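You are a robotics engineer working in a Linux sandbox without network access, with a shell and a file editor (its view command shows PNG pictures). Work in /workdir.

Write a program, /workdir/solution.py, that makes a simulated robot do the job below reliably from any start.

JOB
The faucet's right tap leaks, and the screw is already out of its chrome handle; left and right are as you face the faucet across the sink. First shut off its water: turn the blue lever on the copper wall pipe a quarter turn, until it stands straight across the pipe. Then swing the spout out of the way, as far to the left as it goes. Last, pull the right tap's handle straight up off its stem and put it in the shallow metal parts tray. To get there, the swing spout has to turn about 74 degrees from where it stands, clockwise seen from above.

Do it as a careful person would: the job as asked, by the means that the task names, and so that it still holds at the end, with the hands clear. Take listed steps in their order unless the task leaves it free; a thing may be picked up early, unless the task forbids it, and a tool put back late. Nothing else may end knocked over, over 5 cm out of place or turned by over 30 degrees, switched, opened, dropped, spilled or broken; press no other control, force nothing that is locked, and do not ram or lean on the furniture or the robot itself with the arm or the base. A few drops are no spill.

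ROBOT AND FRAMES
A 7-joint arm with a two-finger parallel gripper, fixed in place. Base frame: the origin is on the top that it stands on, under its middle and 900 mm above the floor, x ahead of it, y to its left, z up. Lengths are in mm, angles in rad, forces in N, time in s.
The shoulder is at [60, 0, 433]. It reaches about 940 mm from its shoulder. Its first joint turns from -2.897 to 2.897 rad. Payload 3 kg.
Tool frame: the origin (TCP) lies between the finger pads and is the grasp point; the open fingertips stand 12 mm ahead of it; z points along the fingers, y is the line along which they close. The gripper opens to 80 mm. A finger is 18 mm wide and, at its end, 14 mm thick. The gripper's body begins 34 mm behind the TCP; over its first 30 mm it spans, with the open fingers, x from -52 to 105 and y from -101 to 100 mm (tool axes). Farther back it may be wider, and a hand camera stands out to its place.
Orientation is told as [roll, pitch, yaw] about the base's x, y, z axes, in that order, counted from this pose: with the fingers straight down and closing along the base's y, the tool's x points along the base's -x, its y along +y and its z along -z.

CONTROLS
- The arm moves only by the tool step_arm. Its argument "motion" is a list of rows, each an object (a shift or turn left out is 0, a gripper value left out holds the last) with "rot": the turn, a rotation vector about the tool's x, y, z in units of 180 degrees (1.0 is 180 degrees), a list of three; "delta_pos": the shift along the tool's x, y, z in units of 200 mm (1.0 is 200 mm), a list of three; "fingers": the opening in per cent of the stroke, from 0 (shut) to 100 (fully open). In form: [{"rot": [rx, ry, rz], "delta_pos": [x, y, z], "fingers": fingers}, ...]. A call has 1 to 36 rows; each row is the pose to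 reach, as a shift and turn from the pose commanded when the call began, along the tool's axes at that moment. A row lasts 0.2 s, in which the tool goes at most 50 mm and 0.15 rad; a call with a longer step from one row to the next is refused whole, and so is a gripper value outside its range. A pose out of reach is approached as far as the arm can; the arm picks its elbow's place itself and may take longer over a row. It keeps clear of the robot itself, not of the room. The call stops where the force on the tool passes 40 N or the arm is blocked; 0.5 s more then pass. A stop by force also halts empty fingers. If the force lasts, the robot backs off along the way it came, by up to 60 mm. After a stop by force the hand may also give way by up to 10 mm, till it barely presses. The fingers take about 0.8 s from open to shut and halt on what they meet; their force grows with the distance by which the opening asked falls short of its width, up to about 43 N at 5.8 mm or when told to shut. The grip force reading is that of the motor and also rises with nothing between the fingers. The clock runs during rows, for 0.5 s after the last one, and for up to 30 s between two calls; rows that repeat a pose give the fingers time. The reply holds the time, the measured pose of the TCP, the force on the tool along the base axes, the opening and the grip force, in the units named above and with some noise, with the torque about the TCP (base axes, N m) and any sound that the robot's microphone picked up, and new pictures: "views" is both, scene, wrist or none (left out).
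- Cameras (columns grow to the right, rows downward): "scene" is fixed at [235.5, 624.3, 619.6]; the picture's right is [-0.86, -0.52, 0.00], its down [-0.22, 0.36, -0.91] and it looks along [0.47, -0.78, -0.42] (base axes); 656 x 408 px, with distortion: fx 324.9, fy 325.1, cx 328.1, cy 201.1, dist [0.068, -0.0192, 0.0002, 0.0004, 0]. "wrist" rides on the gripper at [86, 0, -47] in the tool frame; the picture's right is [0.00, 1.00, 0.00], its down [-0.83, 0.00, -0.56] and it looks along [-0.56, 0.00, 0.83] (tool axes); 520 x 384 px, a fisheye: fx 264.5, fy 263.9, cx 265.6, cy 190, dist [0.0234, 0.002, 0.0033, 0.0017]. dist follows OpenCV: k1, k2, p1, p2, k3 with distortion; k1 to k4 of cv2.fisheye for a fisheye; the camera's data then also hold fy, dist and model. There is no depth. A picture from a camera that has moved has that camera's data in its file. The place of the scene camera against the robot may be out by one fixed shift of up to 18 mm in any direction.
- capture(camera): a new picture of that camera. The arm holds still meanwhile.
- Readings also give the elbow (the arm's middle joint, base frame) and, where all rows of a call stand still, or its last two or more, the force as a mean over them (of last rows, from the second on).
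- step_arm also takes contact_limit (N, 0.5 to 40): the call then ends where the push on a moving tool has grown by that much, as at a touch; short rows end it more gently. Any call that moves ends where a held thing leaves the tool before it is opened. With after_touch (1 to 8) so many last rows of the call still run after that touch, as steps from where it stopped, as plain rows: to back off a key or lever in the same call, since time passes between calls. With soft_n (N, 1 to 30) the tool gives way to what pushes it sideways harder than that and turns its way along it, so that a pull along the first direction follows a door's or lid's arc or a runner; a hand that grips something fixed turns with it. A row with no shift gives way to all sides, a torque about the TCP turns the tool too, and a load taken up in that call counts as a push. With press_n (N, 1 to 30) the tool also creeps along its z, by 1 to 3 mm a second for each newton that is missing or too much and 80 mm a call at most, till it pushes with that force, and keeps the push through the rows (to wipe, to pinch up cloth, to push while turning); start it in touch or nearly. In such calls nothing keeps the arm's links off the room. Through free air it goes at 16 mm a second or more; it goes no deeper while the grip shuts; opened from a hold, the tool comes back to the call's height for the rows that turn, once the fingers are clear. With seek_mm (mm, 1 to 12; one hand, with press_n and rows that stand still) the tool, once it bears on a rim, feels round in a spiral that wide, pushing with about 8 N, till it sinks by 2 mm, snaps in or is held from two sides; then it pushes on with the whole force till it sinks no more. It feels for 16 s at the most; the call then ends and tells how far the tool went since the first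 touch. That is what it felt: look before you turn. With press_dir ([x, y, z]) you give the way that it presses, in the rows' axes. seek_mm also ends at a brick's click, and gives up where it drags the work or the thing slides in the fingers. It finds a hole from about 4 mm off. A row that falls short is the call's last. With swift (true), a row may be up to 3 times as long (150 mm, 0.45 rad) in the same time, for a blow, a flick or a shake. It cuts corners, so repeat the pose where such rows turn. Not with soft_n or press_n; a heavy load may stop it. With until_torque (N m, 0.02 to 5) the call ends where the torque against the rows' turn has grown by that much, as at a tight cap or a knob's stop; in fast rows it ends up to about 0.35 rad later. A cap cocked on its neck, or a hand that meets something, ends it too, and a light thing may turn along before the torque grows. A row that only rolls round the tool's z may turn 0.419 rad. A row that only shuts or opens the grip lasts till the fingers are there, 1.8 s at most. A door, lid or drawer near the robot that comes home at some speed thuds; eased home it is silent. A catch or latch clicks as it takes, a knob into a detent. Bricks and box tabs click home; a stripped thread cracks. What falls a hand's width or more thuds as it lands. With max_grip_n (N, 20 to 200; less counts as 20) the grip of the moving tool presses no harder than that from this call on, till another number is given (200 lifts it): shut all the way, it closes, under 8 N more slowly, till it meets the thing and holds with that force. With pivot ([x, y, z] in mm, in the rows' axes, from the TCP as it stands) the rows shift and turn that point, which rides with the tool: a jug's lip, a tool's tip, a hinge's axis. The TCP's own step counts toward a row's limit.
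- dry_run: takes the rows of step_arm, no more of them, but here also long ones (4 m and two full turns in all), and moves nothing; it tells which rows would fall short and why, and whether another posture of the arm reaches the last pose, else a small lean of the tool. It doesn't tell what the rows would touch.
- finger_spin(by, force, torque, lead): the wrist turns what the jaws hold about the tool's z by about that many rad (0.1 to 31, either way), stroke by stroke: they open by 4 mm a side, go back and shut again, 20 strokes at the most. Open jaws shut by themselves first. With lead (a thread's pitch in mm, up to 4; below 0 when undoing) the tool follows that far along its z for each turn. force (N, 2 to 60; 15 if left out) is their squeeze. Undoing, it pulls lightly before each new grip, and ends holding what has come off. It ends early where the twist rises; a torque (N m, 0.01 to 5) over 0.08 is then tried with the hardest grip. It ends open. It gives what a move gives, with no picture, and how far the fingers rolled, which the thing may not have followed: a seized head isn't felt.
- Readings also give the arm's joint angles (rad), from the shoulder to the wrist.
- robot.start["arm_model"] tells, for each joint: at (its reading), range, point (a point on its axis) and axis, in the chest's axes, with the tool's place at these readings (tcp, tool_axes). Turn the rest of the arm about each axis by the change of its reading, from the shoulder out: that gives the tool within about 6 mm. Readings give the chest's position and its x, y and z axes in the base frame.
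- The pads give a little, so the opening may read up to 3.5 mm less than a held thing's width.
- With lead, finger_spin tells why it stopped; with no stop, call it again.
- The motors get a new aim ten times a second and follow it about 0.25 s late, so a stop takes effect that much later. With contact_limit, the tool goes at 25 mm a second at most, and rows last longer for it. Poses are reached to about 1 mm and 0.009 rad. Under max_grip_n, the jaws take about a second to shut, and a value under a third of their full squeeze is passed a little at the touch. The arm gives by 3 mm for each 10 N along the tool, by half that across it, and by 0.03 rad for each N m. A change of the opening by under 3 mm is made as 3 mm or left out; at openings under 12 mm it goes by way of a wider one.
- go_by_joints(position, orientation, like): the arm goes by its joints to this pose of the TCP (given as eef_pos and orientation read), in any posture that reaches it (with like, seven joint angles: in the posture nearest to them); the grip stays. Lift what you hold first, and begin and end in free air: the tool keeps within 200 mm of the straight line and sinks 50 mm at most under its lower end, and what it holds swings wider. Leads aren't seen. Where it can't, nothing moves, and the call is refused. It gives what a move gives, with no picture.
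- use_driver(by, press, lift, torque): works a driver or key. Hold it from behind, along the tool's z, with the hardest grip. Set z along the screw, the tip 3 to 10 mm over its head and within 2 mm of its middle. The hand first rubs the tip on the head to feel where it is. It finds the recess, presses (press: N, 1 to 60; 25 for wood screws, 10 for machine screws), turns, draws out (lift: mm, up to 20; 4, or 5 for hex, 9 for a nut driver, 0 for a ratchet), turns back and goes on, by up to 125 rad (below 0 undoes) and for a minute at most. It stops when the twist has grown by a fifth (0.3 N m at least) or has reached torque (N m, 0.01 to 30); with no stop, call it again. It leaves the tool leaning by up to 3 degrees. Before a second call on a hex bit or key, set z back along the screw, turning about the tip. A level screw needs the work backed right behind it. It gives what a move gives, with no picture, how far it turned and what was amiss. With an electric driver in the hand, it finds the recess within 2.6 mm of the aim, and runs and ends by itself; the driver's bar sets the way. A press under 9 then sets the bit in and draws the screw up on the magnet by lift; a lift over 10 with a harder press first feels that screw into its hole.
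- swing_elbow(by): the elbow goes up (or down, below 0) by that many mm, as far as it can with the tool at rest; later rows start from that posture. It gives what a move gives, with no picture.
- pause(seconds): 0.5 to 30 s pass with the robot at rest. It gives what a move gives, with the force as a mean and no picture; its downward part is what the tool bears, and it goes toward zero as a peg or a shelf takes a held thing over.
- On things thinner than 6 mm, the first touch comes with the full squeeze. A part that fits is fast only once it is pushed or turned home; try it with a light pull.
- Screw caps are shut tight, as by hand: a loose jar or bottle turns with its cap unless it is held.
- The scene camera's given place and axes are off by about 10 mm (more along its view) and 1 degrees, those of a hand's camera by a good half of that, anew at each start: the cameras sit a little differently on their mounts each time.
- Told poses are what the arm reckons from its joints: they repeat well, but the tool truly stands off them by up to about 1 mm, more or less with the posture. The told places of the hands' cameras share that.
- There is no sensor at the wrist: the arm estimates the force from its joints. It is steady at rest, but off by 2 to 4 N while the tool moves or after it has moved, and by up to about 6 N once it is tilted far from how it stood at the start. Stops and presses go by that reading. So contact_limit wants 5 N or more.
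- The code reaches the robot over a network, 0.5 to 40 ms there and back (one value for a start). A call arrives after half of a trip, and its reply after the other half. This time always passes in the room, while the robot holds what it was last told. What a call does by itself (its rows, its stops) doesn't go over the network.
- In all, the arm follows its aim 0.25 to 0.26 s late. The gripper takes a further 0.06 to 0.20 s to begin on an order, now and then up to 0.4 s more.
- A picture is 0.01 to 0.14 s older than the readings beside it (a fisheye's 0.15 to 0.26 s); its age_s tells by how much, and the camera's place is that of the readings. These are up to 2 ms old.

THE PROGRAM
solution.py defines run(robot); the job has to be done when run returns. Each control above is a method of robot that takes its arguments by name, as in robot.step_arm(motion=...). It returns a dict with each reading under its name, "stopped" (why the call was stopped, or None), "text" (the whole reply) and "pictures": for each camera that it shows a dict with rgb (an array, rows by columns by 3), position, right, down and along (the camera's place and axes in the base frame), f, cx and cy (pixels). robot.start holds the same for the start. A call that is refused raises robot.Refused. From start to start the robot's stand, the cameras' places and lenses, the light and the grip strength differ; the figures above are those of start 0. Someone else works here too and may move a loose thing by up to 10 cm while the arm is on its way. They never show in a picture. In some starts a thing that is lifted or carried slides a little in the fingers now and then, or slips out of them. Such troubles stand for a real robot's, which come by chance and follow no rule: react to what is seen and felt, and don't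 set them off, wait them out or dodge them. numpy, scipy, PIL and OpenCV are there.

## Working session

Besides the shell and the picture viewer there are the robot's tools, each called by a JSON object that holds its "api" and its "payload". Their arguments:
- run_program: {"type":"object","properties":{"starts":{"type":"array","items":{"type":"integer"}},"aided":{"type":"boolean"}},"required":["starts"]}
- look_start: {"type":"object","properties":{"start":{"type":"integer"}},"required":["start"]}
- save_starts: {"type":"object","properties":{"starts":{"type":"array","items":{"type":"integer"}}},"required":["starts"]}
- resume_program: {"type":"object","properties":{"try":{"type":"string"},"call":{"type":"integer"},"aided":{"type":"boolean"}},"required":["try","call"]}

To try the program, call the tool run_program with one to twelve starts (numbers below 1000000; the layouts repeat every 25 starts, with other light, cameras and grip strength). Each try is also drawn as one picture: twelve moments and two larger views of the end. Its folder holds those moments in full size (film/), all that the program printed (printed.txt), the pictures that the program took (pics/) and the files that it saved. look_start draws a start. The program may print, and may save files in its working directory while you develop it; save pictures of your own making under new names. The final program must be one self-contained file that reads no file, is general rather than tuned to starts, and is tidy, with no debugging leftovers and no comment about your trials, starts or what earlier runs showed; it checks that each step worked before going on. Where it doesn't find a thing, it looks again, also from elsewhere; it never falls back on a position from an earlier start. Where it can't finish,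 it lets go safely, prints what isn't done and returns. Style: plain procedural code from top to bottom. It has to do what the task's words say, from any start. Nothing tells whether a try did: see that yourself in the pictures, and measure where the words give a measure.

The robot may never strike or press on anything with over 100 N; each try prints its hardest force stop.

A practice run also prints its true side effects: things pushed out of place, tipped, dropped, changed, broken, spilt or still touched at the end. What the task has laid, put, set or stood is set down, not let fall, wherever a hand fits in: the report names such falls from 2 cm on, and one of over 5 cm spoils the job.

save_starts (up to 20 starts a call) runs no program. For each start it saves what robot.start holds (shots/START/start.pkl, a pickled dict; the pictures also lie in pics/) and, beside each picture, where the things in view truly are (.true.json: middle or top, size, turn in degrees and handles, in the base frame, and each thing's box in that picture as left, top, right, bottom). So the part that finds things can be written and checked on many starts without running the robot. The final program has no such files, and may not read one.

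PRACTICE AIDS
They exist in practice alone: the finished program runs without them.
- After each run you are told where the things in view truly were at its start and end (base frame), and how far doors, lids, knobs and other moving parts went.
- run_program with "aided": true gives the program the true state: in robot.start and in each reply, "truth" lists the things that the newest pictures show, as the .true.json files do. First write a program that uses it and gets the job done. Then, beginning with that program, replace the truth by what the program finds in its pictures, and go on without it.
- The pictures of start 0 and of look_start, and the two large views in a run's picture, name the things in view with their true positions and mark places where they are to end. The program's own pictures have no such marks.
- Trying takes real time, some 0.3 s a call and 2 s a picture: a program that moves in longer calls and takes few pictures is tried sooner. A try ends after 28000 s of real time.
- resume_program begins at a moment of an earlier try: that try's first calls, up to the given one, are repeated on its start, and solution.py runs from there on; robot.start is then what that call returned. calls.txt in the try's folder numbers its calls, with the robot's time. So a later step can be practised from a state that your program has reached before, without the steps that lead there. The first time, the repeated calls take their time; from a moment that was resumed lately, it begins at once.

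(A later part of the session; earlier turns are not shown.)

View /tmp/s125.png

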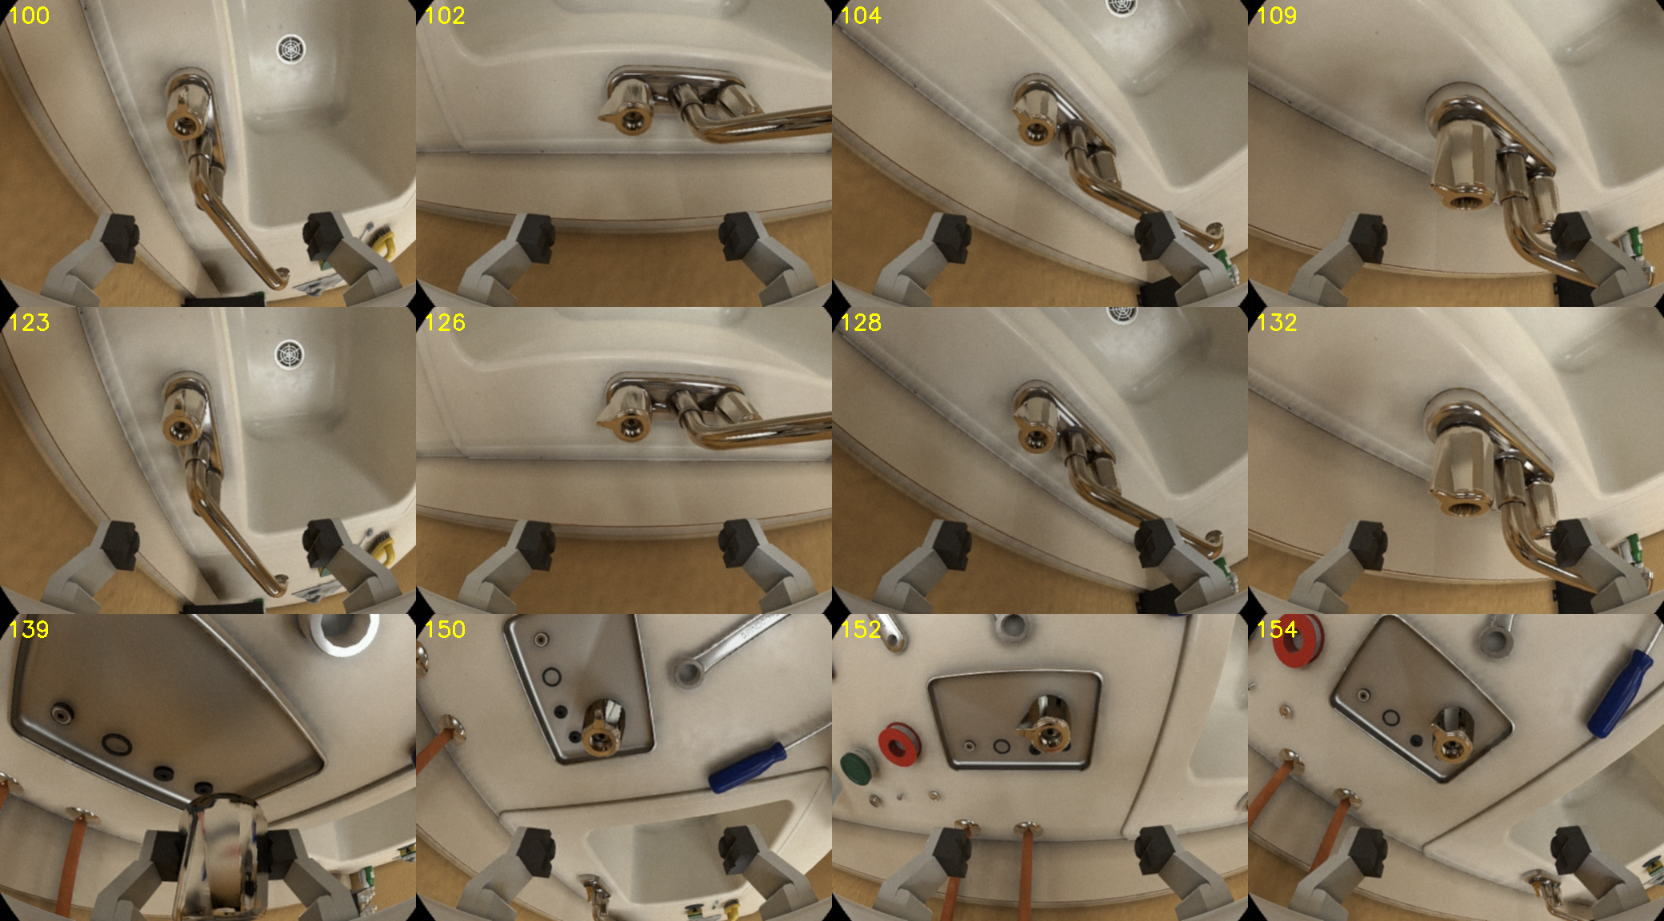

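```bash
cd /workdir && sed -n 1,560p solution.py
```

```text
"""Shut the blue valve, swing the spout to the left, pull the right tap handle and put it in the tray.

Lengths are in mm and angles in degrees. A pose is a pair: the place of the TCP and the tool's axes.
The wall's axes are the rows of a matrix: to the right along it, out of it, and up.
"""
import contextlib
import itertools

import cv2
import numpy as np
from scipy import ndimage
from scipy.optimize import approx_fprime, least_squares
from scipy.spatial.transform import Rotation

UP = np.array([0.0, 0.0, 1.0])
STRAIGHT_DOWN = np.diag([-1.0, 1.0, -1.0])
SHOULDER = np.array([60.0, 0.0, 0.0])
PADS = np.array([[0.0, -44.0, 2.6], [0.0, 46.0, 2.6]])  # middles of the open pads, tool frame

# The hand as boxes in the tool frame: finger, finger's root, body, its middle, cable box, camera and wrist.
HAND_BOXES = [((-9, 32, -12), (9, 46, 12)), ((-10, 36, -40), (10, 60, -12)), ((-17, 0, -110), (17, 101, -45)),
              ((-28, 0, -110), (28, 60, -37)), ((-52, 0, -85), (0, 15, -45)), ((28, 0, -70), (100, 22, -38)),
              ((-48, 0, -200), (48, 48, -110))]

# The sizes of the things. The faucet's and the sink's are counted from the foot of the spout's axis.
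SLEEVE_LENGTH, SLEEVE_WIDTH, SLEEVE_THICKNESS, SLEEVE_FROM_PIVOT = 70.0, 17.0, 6.0, 63.0
TAP_OFFSET, TAP_FOOT, STEM_TOP, PLATE_RADIUS, PLATE_EDGE = 50.8, 29.0, 68.0, 26.0, 18.0
HANDLE_LENGTH, HANDLE_HOLE_RADIUS = 47.0, 9.5
HANDLE_END_RADIUS, HANDLE_TOP_RADIUS, HANDLE_FOOT_RADIUS = 14.3, 16.0, 19.0
SPOUT_RADIUS, SPOUT_SWING = 8.0, 74.0
SPOUT_LINE = np.array([[0, 30], [0, 85], [10, 98], [122, 150], [140, 150], [150, 137]], float)  # reach, height
BASIN_HALF_WIDTH, BASIN_BACK, SPLASH_FRONT, SPLASH_TOP, WALL_FRONT = 250.0, 50.0, -89.0, 108.0, -108.0
TRAY_LENGTH, TRAY_WIDTH, TRAY_RIM, TRAY_FLOOR = 160.0, 110.0, 14.0, 4.0

# The ways in which the handle can rest: the height of its middle, its tilt, and how many directions of that to try.
SEATED = [(52.5, 0, 1)]
ON_STEM = SEATED + [(55, 14, 6), (58, 28, 12)]
LOOSE = [(24, 0, 1), (28, 0, 1), (18, 94, 24), (23, 94, 24), (24, 180, 1), (28, 180, 1)]

# How well a thing's outline must agree with the pictures to count as found.
LEVER_FOUND, FAUCET_FOUND, TRAY_FOUND, HANDLE_FOUND = 0.42, 0.35, 0.6, 0.32


# ---------------------------------------------------------------- geometry

def unit(v):
    return v / (np.linalg.norm(v, axis=-1, keepdims=True) + 1e-9)


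def between(first, second, angle):
    """The direction that is turned by angle from the first axis toward the second."""
    angle = np.radians(np.asarray(angle, float))[..., None]
    return first * np.cos(angle) + second * np.sin(angle)


def level(angle):
    """The level direction with this bearing."""
    return between(np.array([1.0, 0, 0]), np.array([0, 1.0, 0]), angle)


def bearing(v):
    return np.degrees(np.arctan2(v[1], v[0]))


def tool(heading, lean):
    """Tool axes with the fingers down, tipped by lean toward the heading in which the camera looks."""
    return Rotation.from_euler("ZY", [heading, -lean], degrees=True).as_matrix() @ STRAIGHT_DOWN


def facing(room, turn, lean):
    """Tool axes that look at the wall, turned by so much to the left."""
    return tool(room["heading"] + turn, lean)


def pose_of(reading):
    turn = Rotation.from_euler("xyz", reading["orientation"]).as_matrix()
    return np.array(reading["eef_pos"], float), turn @ STRAIGHT_DOWN


def lattice(*ranges):
    """Every combination of values from these ranges, one in a row."""
    return np.array(list(itertools.product(*ranges)), float)


# ---------------------------------------------------------------- the hand camera

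def make_view(picture, fix):
    """A fisheye picture with its place put right by fix: a shift along its axes and a roll."""
    axes = np.array([picture["right"], picture["down"], picture["along"]], float)
    rgb = np.asarray(picture["rgb"], np.float32)
    return {"eye": np.array(picture["position"], float) + fix[:3] @ axes,
            "axes": Rotation.from_euler("z", -fix[3], degrees=True).as_matrix() @ axes,
            "focal": np.array([picture["f"], picture["fy"]], float),
            "middle": np.array([picture["cx"], picture["cy"]], float),
            "dist": np.array(picture["dist"], float)[:4],
            "rgb": rgb, "edges": edge_field(rgb), "free": np.ones(rgb.shape[:2], np.float32)}


def project(view, points):
    """The pixels of points, as complex numbers: column + 1j * row."""
    x, y, z = np.moveaxis(((points - view["eye"]) @ view["axes"].T).astype(np.float32), -1, 0)
    off = np.hypot(x, y) + np.float32(1e-6)
    angle = np.arctan2(off, z)
    bent = angle * np.polyval(np.r_[view["dist"][::-1], 1].astype(np.float32), angle * angle) / off
    (fx, fy), (cx, cy) = view["focal"].tolist(), view["middle"].tolist()
    return fx * x * bent + cx + 1j * (fy * y * bent + cy)


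def ray(view, column, row):
    """The direction in which a pixel looks."""
    flat = (np.array([[[column, row]]], float) - view["middle"]) / view["focal"]
    flat = cv2.fisheye.undistortPoints(flat, np.eye(3), view["dist"]).ravel()
    return unit(np.r_[flat, 1] @ view["axes"])


def sample(image, pixels):
    """The image's values at these pixels, zero outside it."""
    flat = pixels.reshape(len(pixels), -1)
    values = cv2.remap(image, flat.real.astype(np.float32), flat.imag.astype(np.float32), cv2.INTER_LINEAR)
    return values.reshape(pixels.shape + image.shape[2:])


def edge_field(rgb, faint=0.02):
    """For each pixel the doubled direction of the edge through it, with a length from 0 (none) to 1."""
    soft = np.log(cv2.GaussianBlur(rgb, (0, 0), 0.9) + 25)
    slope = (cv2.Sobel(soft, cv2.CV_32F, 0, 1) - 1j * cv2.Sobel(soft, cv2.CV_32F, 1, 0)) / 8
    field = (slope ** 2).mean(2) / ((abs(slope) ** 2).mean(2) + faint ** 2)
    return np.dstack([field.real, field.imag]).astype(np.float32)


def mask_hand(view, pose, loaded=False):
    """Blank out the rows that show the fingers, the corners outside the lens and what is held."""
    rows, columns = np.indices(view["free"].shape)
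    pads = project(view, pose[0] + PADS @ pose[1].T).mean()
    free = (rows < pads.imag - 36) & (abs(columns + 1j * rows - complex(*view["middle"])) < 1.08 * view["focal"][0])
    if loaded:
        free &= (rows < pads.imag - 110) | (abs(columns - pads.real) > 75)
    view["free"] = free.astype(np.float32)
    view["edges"] *= view["free"][..., None]
    return view


def camera_fix(pictures, pose):
    """How the camera truly sits on the hand, from where it shows the two dark pads."""
    steady = cv2.GaussianBlur(np.median([p["rgb"].max(2) for p in pictures], 0).astype(np.float32), (0, 0), 0.8)
    pads = pose[0] + PADS @ pose[1].T
    seen = []
    for told in project(make_view(pictures[-1], np.zeros(4)), pads):
        left, top = int(told.real) - 72, int(told.imag) - 85
        window = steady[top:top + 160, left:left + 145]
        darkness = cv2.blur(window, (25, 25))[15:-15, 15:-15]
        row, column = np.array(np.unravel_index(darkness.argmin(), darkness.shape)) + 15
        dark = np.median(window[row - 10:row + 11, column - 10:column + 11])
        pad = window < dark + 0.45 * (np.median(window) - dark)
        labels = ndimage.label(ndimage.binary_opening(pad, iterations=2))[0]
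        rows, columns = np.nonzero(ndimage.binary_fill_holes(labels == labels[row, column]))
        seen.append(complex(left + columns.mean(), top + rows.mean()))

    def misfit(fix):
        miss = project(make_view(pictures[-1], fix), pads) - seen
        return np.r_[miss.real, miss.imag, 0.2 * fix[3]]
    return least_squares(misfit, np.ones(4), diff_step=0.02).x


# ---------------------------------------------------------------- fitting outlines to the pictures

def line(start, end, count=7):
    """Points from start to end; the arguments may be stacks of places."""
    return start[..., None, :] + np.linspace(0, 1, count)[:, None] * (end - start)[..., None, :]


def ring(middle, axis, radius, count=17):
    first = unit(np.cross(axis, [0.6, 0.48, 0.64]))[..., None, :]
    second = np.cross(axis[..., None, :], first)
    return middle[..., None, :] + radius * between(first, second, np.linspace(0, 360, count))


def flanks(start, end, start_radius, end_radius, eye, count=7):
    """The two sides of a round bar as the eye sees them."""
    side = unit(np.cross(end - start, start - eye))
    return [line(start + s * start_radius * side, end + s * end_radius * side, count) for s in (-1, 1)]


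def agreement(views, outline, guesses, blur=0.0, least=1):
    """For each guess, how well edges in the pictures run along its outline: about 0 by chance, 1 at best."""
    total, weight = np.zeros((2, len(guesses)))
    for view in views:
        field = np.dstack([cv2.GaussianBlur(view["edges"], (0, 0), blur) if blur else view["edges"], view["free"]])
        for first in range(0, len(guesses), 4000):
            part = slice(first, first + 4000)
            curves = [project(view, curve) for curve in outline(guesses[part], view["eye"])]
            steps = np.hstack([np.diff(c) for c in curves])
            values = sample(field, np.hstack([c[:, 1:] + c[:, :-1] for c in curves]) / 2)
            doubled = (steps / (abs(steps) + 1e-6)) ** 2
            total[part] += (values[..., 0] * doubled.real + values[..., 1] * doubled.imag).mean(1)
            weight[part] += values[..., 2].mean(1)
    return total / np.maximum(weight, least - 0.3)


def refine(views, outline, guess, steps, blur=1.5, least=1):
    """Climb from a guess to the best fit near it, in ever shorter steps; gives the fit and its agreement."""
    moves = lattice(*[(0, -step, step) if step else (0,) for step in steps])
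    for size in (1, 0.5, 0.25, 0.12):
        for _ in range(6):
            scores = agreement(views, outline, guess + size * moves, blur * size if size > 0.3 else 0, least)
            guess = guess + size * moves[scores.argmax()]
            if scores.argmax() == 0:
                break
    return guess, scores.max()


def best_fit(views, outline, guesses, steps, blur=1.5, least=1, tries=4):
    """Refine the few best guesses that differ from one another, and give the best fit of them."""
    scores = agreement(views, outline, guesses, blur, least)
    fits = []
    for _ in range(tries):
        guess = guesses[scores.argmax()]
        fits.append(refine(views, outline, guess, steps, blur, least))
        scores[(abs(guesses - guess) <= 3 * np.array(steps)).all(1)] = -1
    return max(fits, key=lambda fit: fit[1])


# ---------------------------------------------------------------- finding the things

def from_above(view, height, pitch=4.0, span=1100.0):
    """The picture laid out on a level plane: the edges there, as complex numbers, and each cell's place."""
    y, x = np.mgrid[-span:span:pitch, -span:span:pitch]
    places = np.dstack([x, y, np.full(x.shape, height)])
    pixels = project(view, places)
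    field = edge_field(sample(view["rgb"], pixels))
    free = cv2.erode(sample(view["free"], pixels), np.ones((7, 7))) > 0.99
    return (field[..., 0] + 1j * field[..., 1]) * free, places


def blue_only(view):
    """The view with nothing left in it but the shapes of blue things."""
    red, green, blue = cv2.split(cv2.GaussianBlur(view["rgb"], (0, 0), 0.6))
    mask = ndimage.binary_fill_holes(ndimage.binary_closing((blue > 1.15 * red + 3) & (blue > green), iterations=2))
    edges = edge_field(np.dstack([mask] * 3).astype(np.float32) * 20 + 100)
    return dict(view, blue=mask & (view["free"] > 0), edges=edges * view["free"][..., None])


def sleeve_outline(guesses, eye):
    """The lever's blue sleeve, standing upright. A guess holds its middle."""
    half = SLEEVE_LENGTH / 2 * UP
    a, b = flanks(guesses - half, guesses + half, SLEEVE_WIDTH / 2, SLEEVE_WIDTH / 2, eye)
    return [a, b, line(a[:, 0], b[:, 0], 5)[:, 1:4], line(a[:, -1], b[:, -1], 5)[:, 1:4]]


def find_lever(views):
    """The middle of an upright blue sleeve, well above the counter, that two views or more agree on."""
    views = [blue_only(view) for view in views]
    guesses = []
    for view in views:
        labels, count = ndimage.label(ndimage.binary_opening(view["blue"]))
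        for row, column in ndimage.center_of_mass(labels > 0, labels, range(1, count + 1)):
            guesses += list(view["eye"] + np.arange(120, 1100, 8)[:, None] * ray(view, column, row))
    guesses = np.array([guess for guess in guesses if guess[2] > 100])
    if len(guesses) == 0:
        return None, 0.0
    return best_fit(views, sleeve_outline, guesses, (4, 4, 4), least=2)


def silhouette(pixels):
    """The middle of the patch round these pixels, and its long way with the direction doubled."""
    moments = cv2.moments(cv2.convexHull(np.c_[pixels.real, pixels.imag].astype(np.float32)))
    spread = complex(moments["mu20"] - moments["mu02"], 2 * moments["mu11"]) / moments["m00"]
    return np.array([complex(moments["m10"], moments["m01"]) / moments["m00"], spread / np.sqrt(abs(spread))])


def fit_lever(views, wall, pivot):
    """The pivot and the angle at which the sleeve covers the blue patches near it, or None if it can't."""
    corners = lattice(np.linspace(-1, 1, 5), (-1, 1), (-1, 1)) * [SLEEVE_LENGTH, SLEEVE_WIDTH, SLEEVE_THICKNESS] / 2

    def sleeve(guess):
        axes = np.vstack([between(UP, wall[0], guess[3] + np.array([0, 90])), wall[1]])
        return guess[:3] + (corners + [SLEEVE_FROM_PIVOT, 0, 0]) @ axes

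    sweep, seen = np.vstack([sleeve(np.r_[pivot, angle]) for angle in range(-10, 101, 5)]), []
    for view in views:
        labels = ndimage.label(ndimage.binary_opening(blue_only(view)["blue"]))[0]
        pixels = project(view, sweep)
        crossed = ndimage.map_coordinates(labels, [pixels.imag, pixels.real], order=0)
        rows, columns = np.nonzero(np.isin(labels, crossed[crossed > 0]))
        if len(rows) < 100:
            return None
        seen.append(silhouette(columns + 1j * rows))

    def misfit(guess):
        miss = np.ravel([silhouette(project(view, sleeve(guess))) for view in views]) - np.ravel(seen)
        return np.r_[miss.real, miss.imag]
    fit = least_squares(misfit, np.r_[pivot, 45], lambda guess: approx_fprime(guess, misfit, 0.3))
    return fit.x if abs(fit.fun).max() < 6 else None


def find_wall(views, lever):
    """The wall's axes: it runs along the longest straight edges, and its front is the robot's side of the lever."""
    angles = np.arange(0, 180, 0.5)
    votes = np.zeros(len(angles))
    for view in views:
        field, places = from_above(view, 0.0)
        edge = abs(field) > 0.25
        for k, angle in enumerate(angles):
            along = (field[edge] * np.exp(-2j * np.radians(angle))).real
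            across = (places[edge] @ level(angle + 90) / 4 + 400).astype(int)
            votes[k] += (np.bincount(across, np.maximum(along - 0.2, 0)) ** 3).sum()
    out = level(angles[ndimage.gaussian_filter1d(votes, 1.5, mode="wrap").argmax()] + 90)
    out *= np.sign(out @ (SHOULDER - lever))
    return np.array([np.cross(UP, out), out, UP])


def spout_line(foot, wall, angle):
    """Points along the middle of the spout, which points angle to the right of straight out."""
    outward = between(wall[1], wall[0], angle)[..., None, :]
    return foot[..., None, :] + SPOUT_LINE[:, :1] * outward + SPOUT_LINE[:, 1:] * UP


def faucet_outline(wall):
    """The spout, both taps and their plate. A guess holds the foot of the spout's axis and the spout's angle."""
    def outline(guesses, eye):
        foot = guesses[:, :3]
        tube = spout_line(foot, wall, guesses[:, 3])
        curves = flanks(tube[:, 2], tube[:, 3], SPOUT_RADIUS, SPOUT_RADIUS, eye, 9)
        curves += flanks(tube[:, 0], tube[:, 1], SPOUT_RADIUS + 2, SPOUT_RADIUS, eye, 3)
        for side in (-1, 1):
            tap = foot + side * TAP_OFFSET * wall[0]
            rim = between(wall[1], side * wall[0], np.linspace(0, 120, 5))
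            curves.append(ring(tap + (TAP_FOOT + HANDLE_LENGTH) * UP, UP, HANDLE_END_RADIUS, 9))
            curves.append((tap + PLATE_EDGE * UP)[:, None] + PLATE_RADIUS * rim)
        front = foot + PLATE_RADIUS * wall[1] + PLATE_EDGE * UP
        return curves + [line(front - TAP_OFFSET * wall[0], front + TAP_OFFSET * wall[0], 6)]
    return outline


def find_faucet(views, wall, lever):
    """Search the strip of counter along the wall for the faucet."""
    spots = lattice(np.arange(-1100, 1100, 8), np.arange(-60, 160, 8)) @ wall[:2] + lever * [1, 1, 0]
    spots = spots[np.linalg.norm(spots - SHOULDER, axis=1) < 950]
    guesses = np.array([[*spot, angle] for spot in spots for angle in range(-60, 61, 8)])
    return best_fit(views, faucet_outline(wall), guesses, (4, 4, 0, 4), least=2, tries=6)


def tray_outline(guesses, eye):
    """The tray's rim. A guess holds the middle of its foot and the bearing of its long sides."""
    middle, long, short = guesses[:, :3] + TRAY_RIM * UP, level(guesses[:, 3]), level(guesses[:, 3] + 90)
    curves = []
    for out, along, far, length in ((long, short, TRAY_LENGTH, TRAY_WIDTH), (short, long, TRAY_WIDTH, TRAY_LENGTH)):
        for side in (-1, 1):
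            edge, half = middle + side * (far / 2 - 1.5) * out, (length / 2 - 10) * along
            curves.append(line(edge - half, edge + half, 11))
    return curves


def find_tray(views, near=SHOULDER, within=900.0):
    """Search the counter for a rim of the tray's size, turned any way."""
    guesses = []
    for view in views:
        field, places = from_above(view, TRAY_RIM)
        field = cv2.GaussianBlur(np.dstack([field.real, field.imag]), (0, 0), 0.8)
        allowed = np.linalg.norm(places[..., :2] - near[:2], axis=2) < within
        found = []
        for angle in range(0, 180, 5):
            sides = []
            for side in tray_outline(np.array([[0.0, 0, 0, angle]]), None):
                doubled = np.exp(2j * np.radians(bearing(side[0, -1] - side[0, 0])))
                along = (field @ [doubled.real, doubled.imag]).astype(np.float32)
                shifted = [np.roll(along, (-round(y / 4), -round(x / 4)), (0, 1)) for x, y, _ in side[0]]
                sides.append(np.mean(shifted, 0))
            score = (np.mean(sides, 0) + np.min(sides, 0)) * allowed
            found.append((score.max(), *places.reshape(-1, 3)[score.argmax(), :2], 0, angle))
        guesses += [guess[1:] for guess in sorted(found)[-4:]]
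    return best_fit(views, tray_outline, np.array(guesses), (3, 3, 0, 2))


def free_spot(views, tray):
    """The place near the tray's middle with the fewest small parts round it, along and across the tray."""
    axes = level(tray[3] + np.array([0, 90]))
    spots, patch = lattice(range(-30, 31, 5), range(-10, 11, 2)), lattice(range(-30, 31, 2), range(-30, 31, 2))
    points = tray[:3] + TRAY_FLOOR * UP + (spots[:, None] + patch[np.linalg.norm(patch, axis=1) < 30]) @ axes
    clutter = np.max([np.linalg.norm(sample(view["edges"], project(view, points)), axis=2) for view in views], 0) > 0.6
    return spots[(clutter.mean(1) + 0.002 * np.linalg.norm(spots, axis=1)).argmin()]


def handle_axis(guesses):
    turns = np.c_[guesses[:, 3:5], np.zeros(len(guesses))]
    return Rotation.from_rotvec(turns, degrees=True).apply(UP)


def handle_outline(guesses, eye):
    """The tap handle's ends, sides and facets. A guess holds its middle and its tilt, as a turn about x and y."""
    middle, axis = guesses[:, :3], handle_axis(guesses)
    top_shows = ((eye - middle) * axis).sum(1, keepdims=True) > 0
    front = np.where(top_shows, axis, -axis)
    hole, far_rim = np.where(top_shows, (HANDLE_HOLE_RADIUS, HANDLE_FOOT_RADIUS), HANDLE_END_RADIUS).T[..., None, None]
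    side = unit(np.cross(front, middle - eye))
    face = np.cross(front, side)
    near, far = middle + HANDLE_LENGTH / 2 * front, middle - (HANDLE_LENGTH / 2 - 1) * front
    curves = [ring(near, axis, HANDLE_END_RADIUS, 13), ring(near, axis, hole, 13),
              far[:, None] + far_rim * between(face[:, None], side[:, None], np.linspace(-60, 60, 6))]
    for angle, count in ((-90, 8), (-35, 4), (0, 4), (35, 4), (90, 8)):
        outward = between(face, side, angle)
        top, foot = 19 * axis + HANDLE_TOP_RADIUS * outward, -16 * axis + HANDLE_FOOT_RADIUS * outward
        curves.append(line(middle + top, middle + foot, count))
    return curves


def handle_guesses(spots, rests):
    """The handle over each of the spots, resting in each of the ways."""
    ways = [(height, *tilt * level(360 * k / count)[:2]) for height, tilt, count in rests for k in range(count)]
    return np.array([(*spot[:2], *way) for spot in spots for way in ways])


def stem_is_bare(views, tap):
    """Whether the tap shows brass, which is far warmer in colour than chrome or the white sink."""
    stem, warmth = line(tap + (TAP_FOOT + 3) * UP, tap + (STEM_TOP - 8) * UP, 15), []
    for view in views:
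        warm = np.log((view["rgb"][..., 0] + 5) / (view["rgb"][..., 2] + 5))
        warmth.append(np.median(sample(warm, project(view, stem))) - np.percentile(warm[view["free"] > 0], 15))
    return np.median(warmth) > 0.6


def find_handle(views, earlier, spots):
    """Search the spots for the loose handle, by the edges that earlier views from the same places did not have."""
    gain = np.zeros(len(spots))
    for sign, view in [(1, view) for view in views] + [(-1, view) for view in earlier]:
        pixels, busy = project(view, spots), cv2.GaussianBlur(np.linalg.norm(view["edges"], axis=2), (0, 0), 8)
        gain += sign * ndimage.map_coordinates(busy, [pixels.imag, pixels.real], order=1)
    changes = views + [dict(view, edges=-view["edges"]) for view in earlier]
    guesses = handle_guesses(spots[gain.argsort()[-400:]], LOOSE)
    return best_fit(changes, handle_outline, guesses, (2, 2, 0, 8, 8), least=4)[0]


# ---------------------------------------------------------------- keeping the hand clear

def box_points(low, high):
    return lattice(*[np.linspace(a, b, int((b - a) / 14) + 2) for a, b in zip(low, high)])


HAND = np.vstack([box_points(*box) * [1, side, 1] for box in HAND_BOXES for side in (-1, 1)])
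LOAD = np.vstack([ring(-HANDLE_LENGTH / 2 * UP, UP, radius) for radius in (10, 20)])  # the foot of the held handle


def wall_boxes(room):
    """The wall, the backsplash, the pipes and their levers, as boxes along the wall's axes."""
    along, out, up = room["wall"] @ (room["pivot"] - room["foot"])
    return [((-2000, -2000, 0), (2000, WALL_FRONT, 2000)), ((-2000, -2000, 0), (2000, SPLASH_FRONT, SPLASH_TOP)),
            ((along - 115, -2000, 0), (along + 15, out - 26, 2000)),
            ((along - 205, -2000, up - 25), (along + 105, out + 12, up + 25))]


def faucet_boxes(room):
    """The plate, the left handle, the right stem and the spout, as boxes along the wall's axes."""
    tube = spout_line(np.zeros(3), np.eye(3), room["spout"])
    return [((-TAP_OFFSET - PLATE_RADIUS, -PLATE_RADIUS, 0), (TAP_OFFSET + PLATE_RADIUS, PLATE_RADIUS, TAP_FOOT - 4)),
            ((-TAP_OFFSET - 32, -20, 0), (-TAP_OFFSET + 32, 20, TAP_FOOT + HANDLE_LENGTH)),
            ((TAP_OFFSET - 10, -10, 0), (TAP_OFFSET + 10, 10, STEM_TOP)),
            *[(point - SPOUT_RADIUS, point + SPOUT_RADIUS) for point in line(tube[:-1], tube[1:], 8).reshape(-1, 3)]]


def clears(room, boxes, points, margin):
    """Whether all the points stay farther than the margin from all the boxes."""
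    points = (points - room["foot"]) @ room["wall"].T
    return all(np.linalg.norm(points - np.clip(points, *box), axis=1).min() > margin for box in boxes)


def with_room(room, pose, margin, loaded=False):
    """The pose, moved up over the faucet and out from the wall until the hand clears them by the margin."""
    place, points = pose[0], np.vstack([HAND @ pose[1].T] + [LOAD] * loaded)
    while True:
        if not clears(room, faucet_boxes(room), place + points, margin):
            place = place + 2 * UP
        elif not clears(room, wall_boxes(room), place + points, margin):
            place = place + 2 * room["wall"][1]
        else:
            return place, pose[1]


# ---------------------------------------------------------------- moving the arm

def note(arm, reply):
    """Keep a reply as the newest reading, and count the next move from where the tool is."""
    arm["now"], arm["aim"] = reply, pose_of(reply)


def in_steps(way, step):
    """The straight lines through these poses, cut into steps that each fit into a row."""
    poses = way[:1]
    for (start, start_axes), (end, end_axes) in zip(way, way[1:]):
        turn = Rotation.from_matrix(start_axes.T @ end_axes).as_rotvec()
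        count = int(max(np.linalg.norm(end - start) / step, np.linalg.norm(turn) / 0.13)) + 1
        for part in np.arange(1, count + 1) / count:
            poses.append((start + part * (end - start), start_axes @ Rotation.from_rotvec(part * turn).as_matrix()))
    return poses


def row_to(start, pose):
    """The row of step_arm that leads from the start to the pose."""
    return {"rot": (Rotation.from_matrix(start[1].T @ pose[1]).as_rotvec() / np.pi).tolist(),
            "delta_pos": ((pose[0] - start[0]) @ start[1] / 200).tolist()}


def move(arm, way, step=45.0, **options):
    """Take the tool through these poses; tells whether it came to the last one."""
    poses = in_steps([arm["aim"]] + way, step)
    for first in range(0, len(poses) - 1, 36):
        some = poses[first + 1:first + 37]
        note(arm, arm["robot"].step_arm(motion=[row_to(poses[first], pose) for pose in some], **options))
        if arm["now"]["stopped"] or np.linalg.norm(arm["aim"][0] - some[-1][0]) > 22:
            return False
        arm["aim"] = some[-1]
    return True


def travel(arm, room, pose):
    """Go round the faucet and the pipes to a pose in free air, or as near to it as there is room and reach."""
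    move(arm, [with_room(room, step, 14) for step in in_steps([arm["aim"], pose], 25)[1:]])
    if arm["now"]["stopped"] and "left the tool" not in arm["now"]["stopped"]:
        raise RuntimeError("the arm met something on its way")
    arm["aim"] = pose_of(arm["now"])


def shift(arm, by, step=15.0, **options):
    place, axes = pose_of(arm["now"])
    return move(arm, [(place + by, axes)], step, **options)


def within_reach(arm, pose):
    return not arm["robot"].dry_run(motion=[row_to(arm["aim"], pose)]).get("would fall short")


def lookout(heading, radius=400.0):
    """A pose high above the counter, from which the camera looks along this heading."""
    return SHOULDER + radius * level(heading) + 520 * UP, tool(heading, 12)


def swing_to(arm, heading, radius=400.0):
    """Turn the arm, high above the counter and with its elbow up, to the lookout at this heading."""
    place, axes = lookout(heading, radius)
    angles = Rotation.from_matrix(axes @ STRAIGHT_DOWN).as_euler("xyz")
    try:
        note(arm, arm["robot"].go_by_joints(position=place.tolist(), orientation=angles.tolist(),
                                            like=[float(np.radians(heading)), -0.5, 0, 2.3, 0, 1.1, 0]))
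    except arm["robot"].Refused:
        move(arm, [lookout(angle, radius) for angle in np.linspace(bearing(arm["aim"][0] - SHOULDER), heading, 4)[1:]])
        arm["aim"] = pose_of(arm["now"])


def go_over(arm, room, place):
    """Come by way of the lookouts to the one that faces this place."""
    travel(arm, room, lookout(bearing(arm["aim"][0] - SHOULDER)))
    swing_to(arm, bearing(place - SHOULDER))


def grip(arm, opening):
    arm["now"] = arm["robot"].step_arm(motion=[{"fingers": float(min(opening / 0.8, 100))}])


def holding(arm):
    """Whether the fingers squeeze something as wide as the handle."""
    return 25 < arm["now"]["width"] < 60 and arm["now"]["gripper_force"] > 8
```

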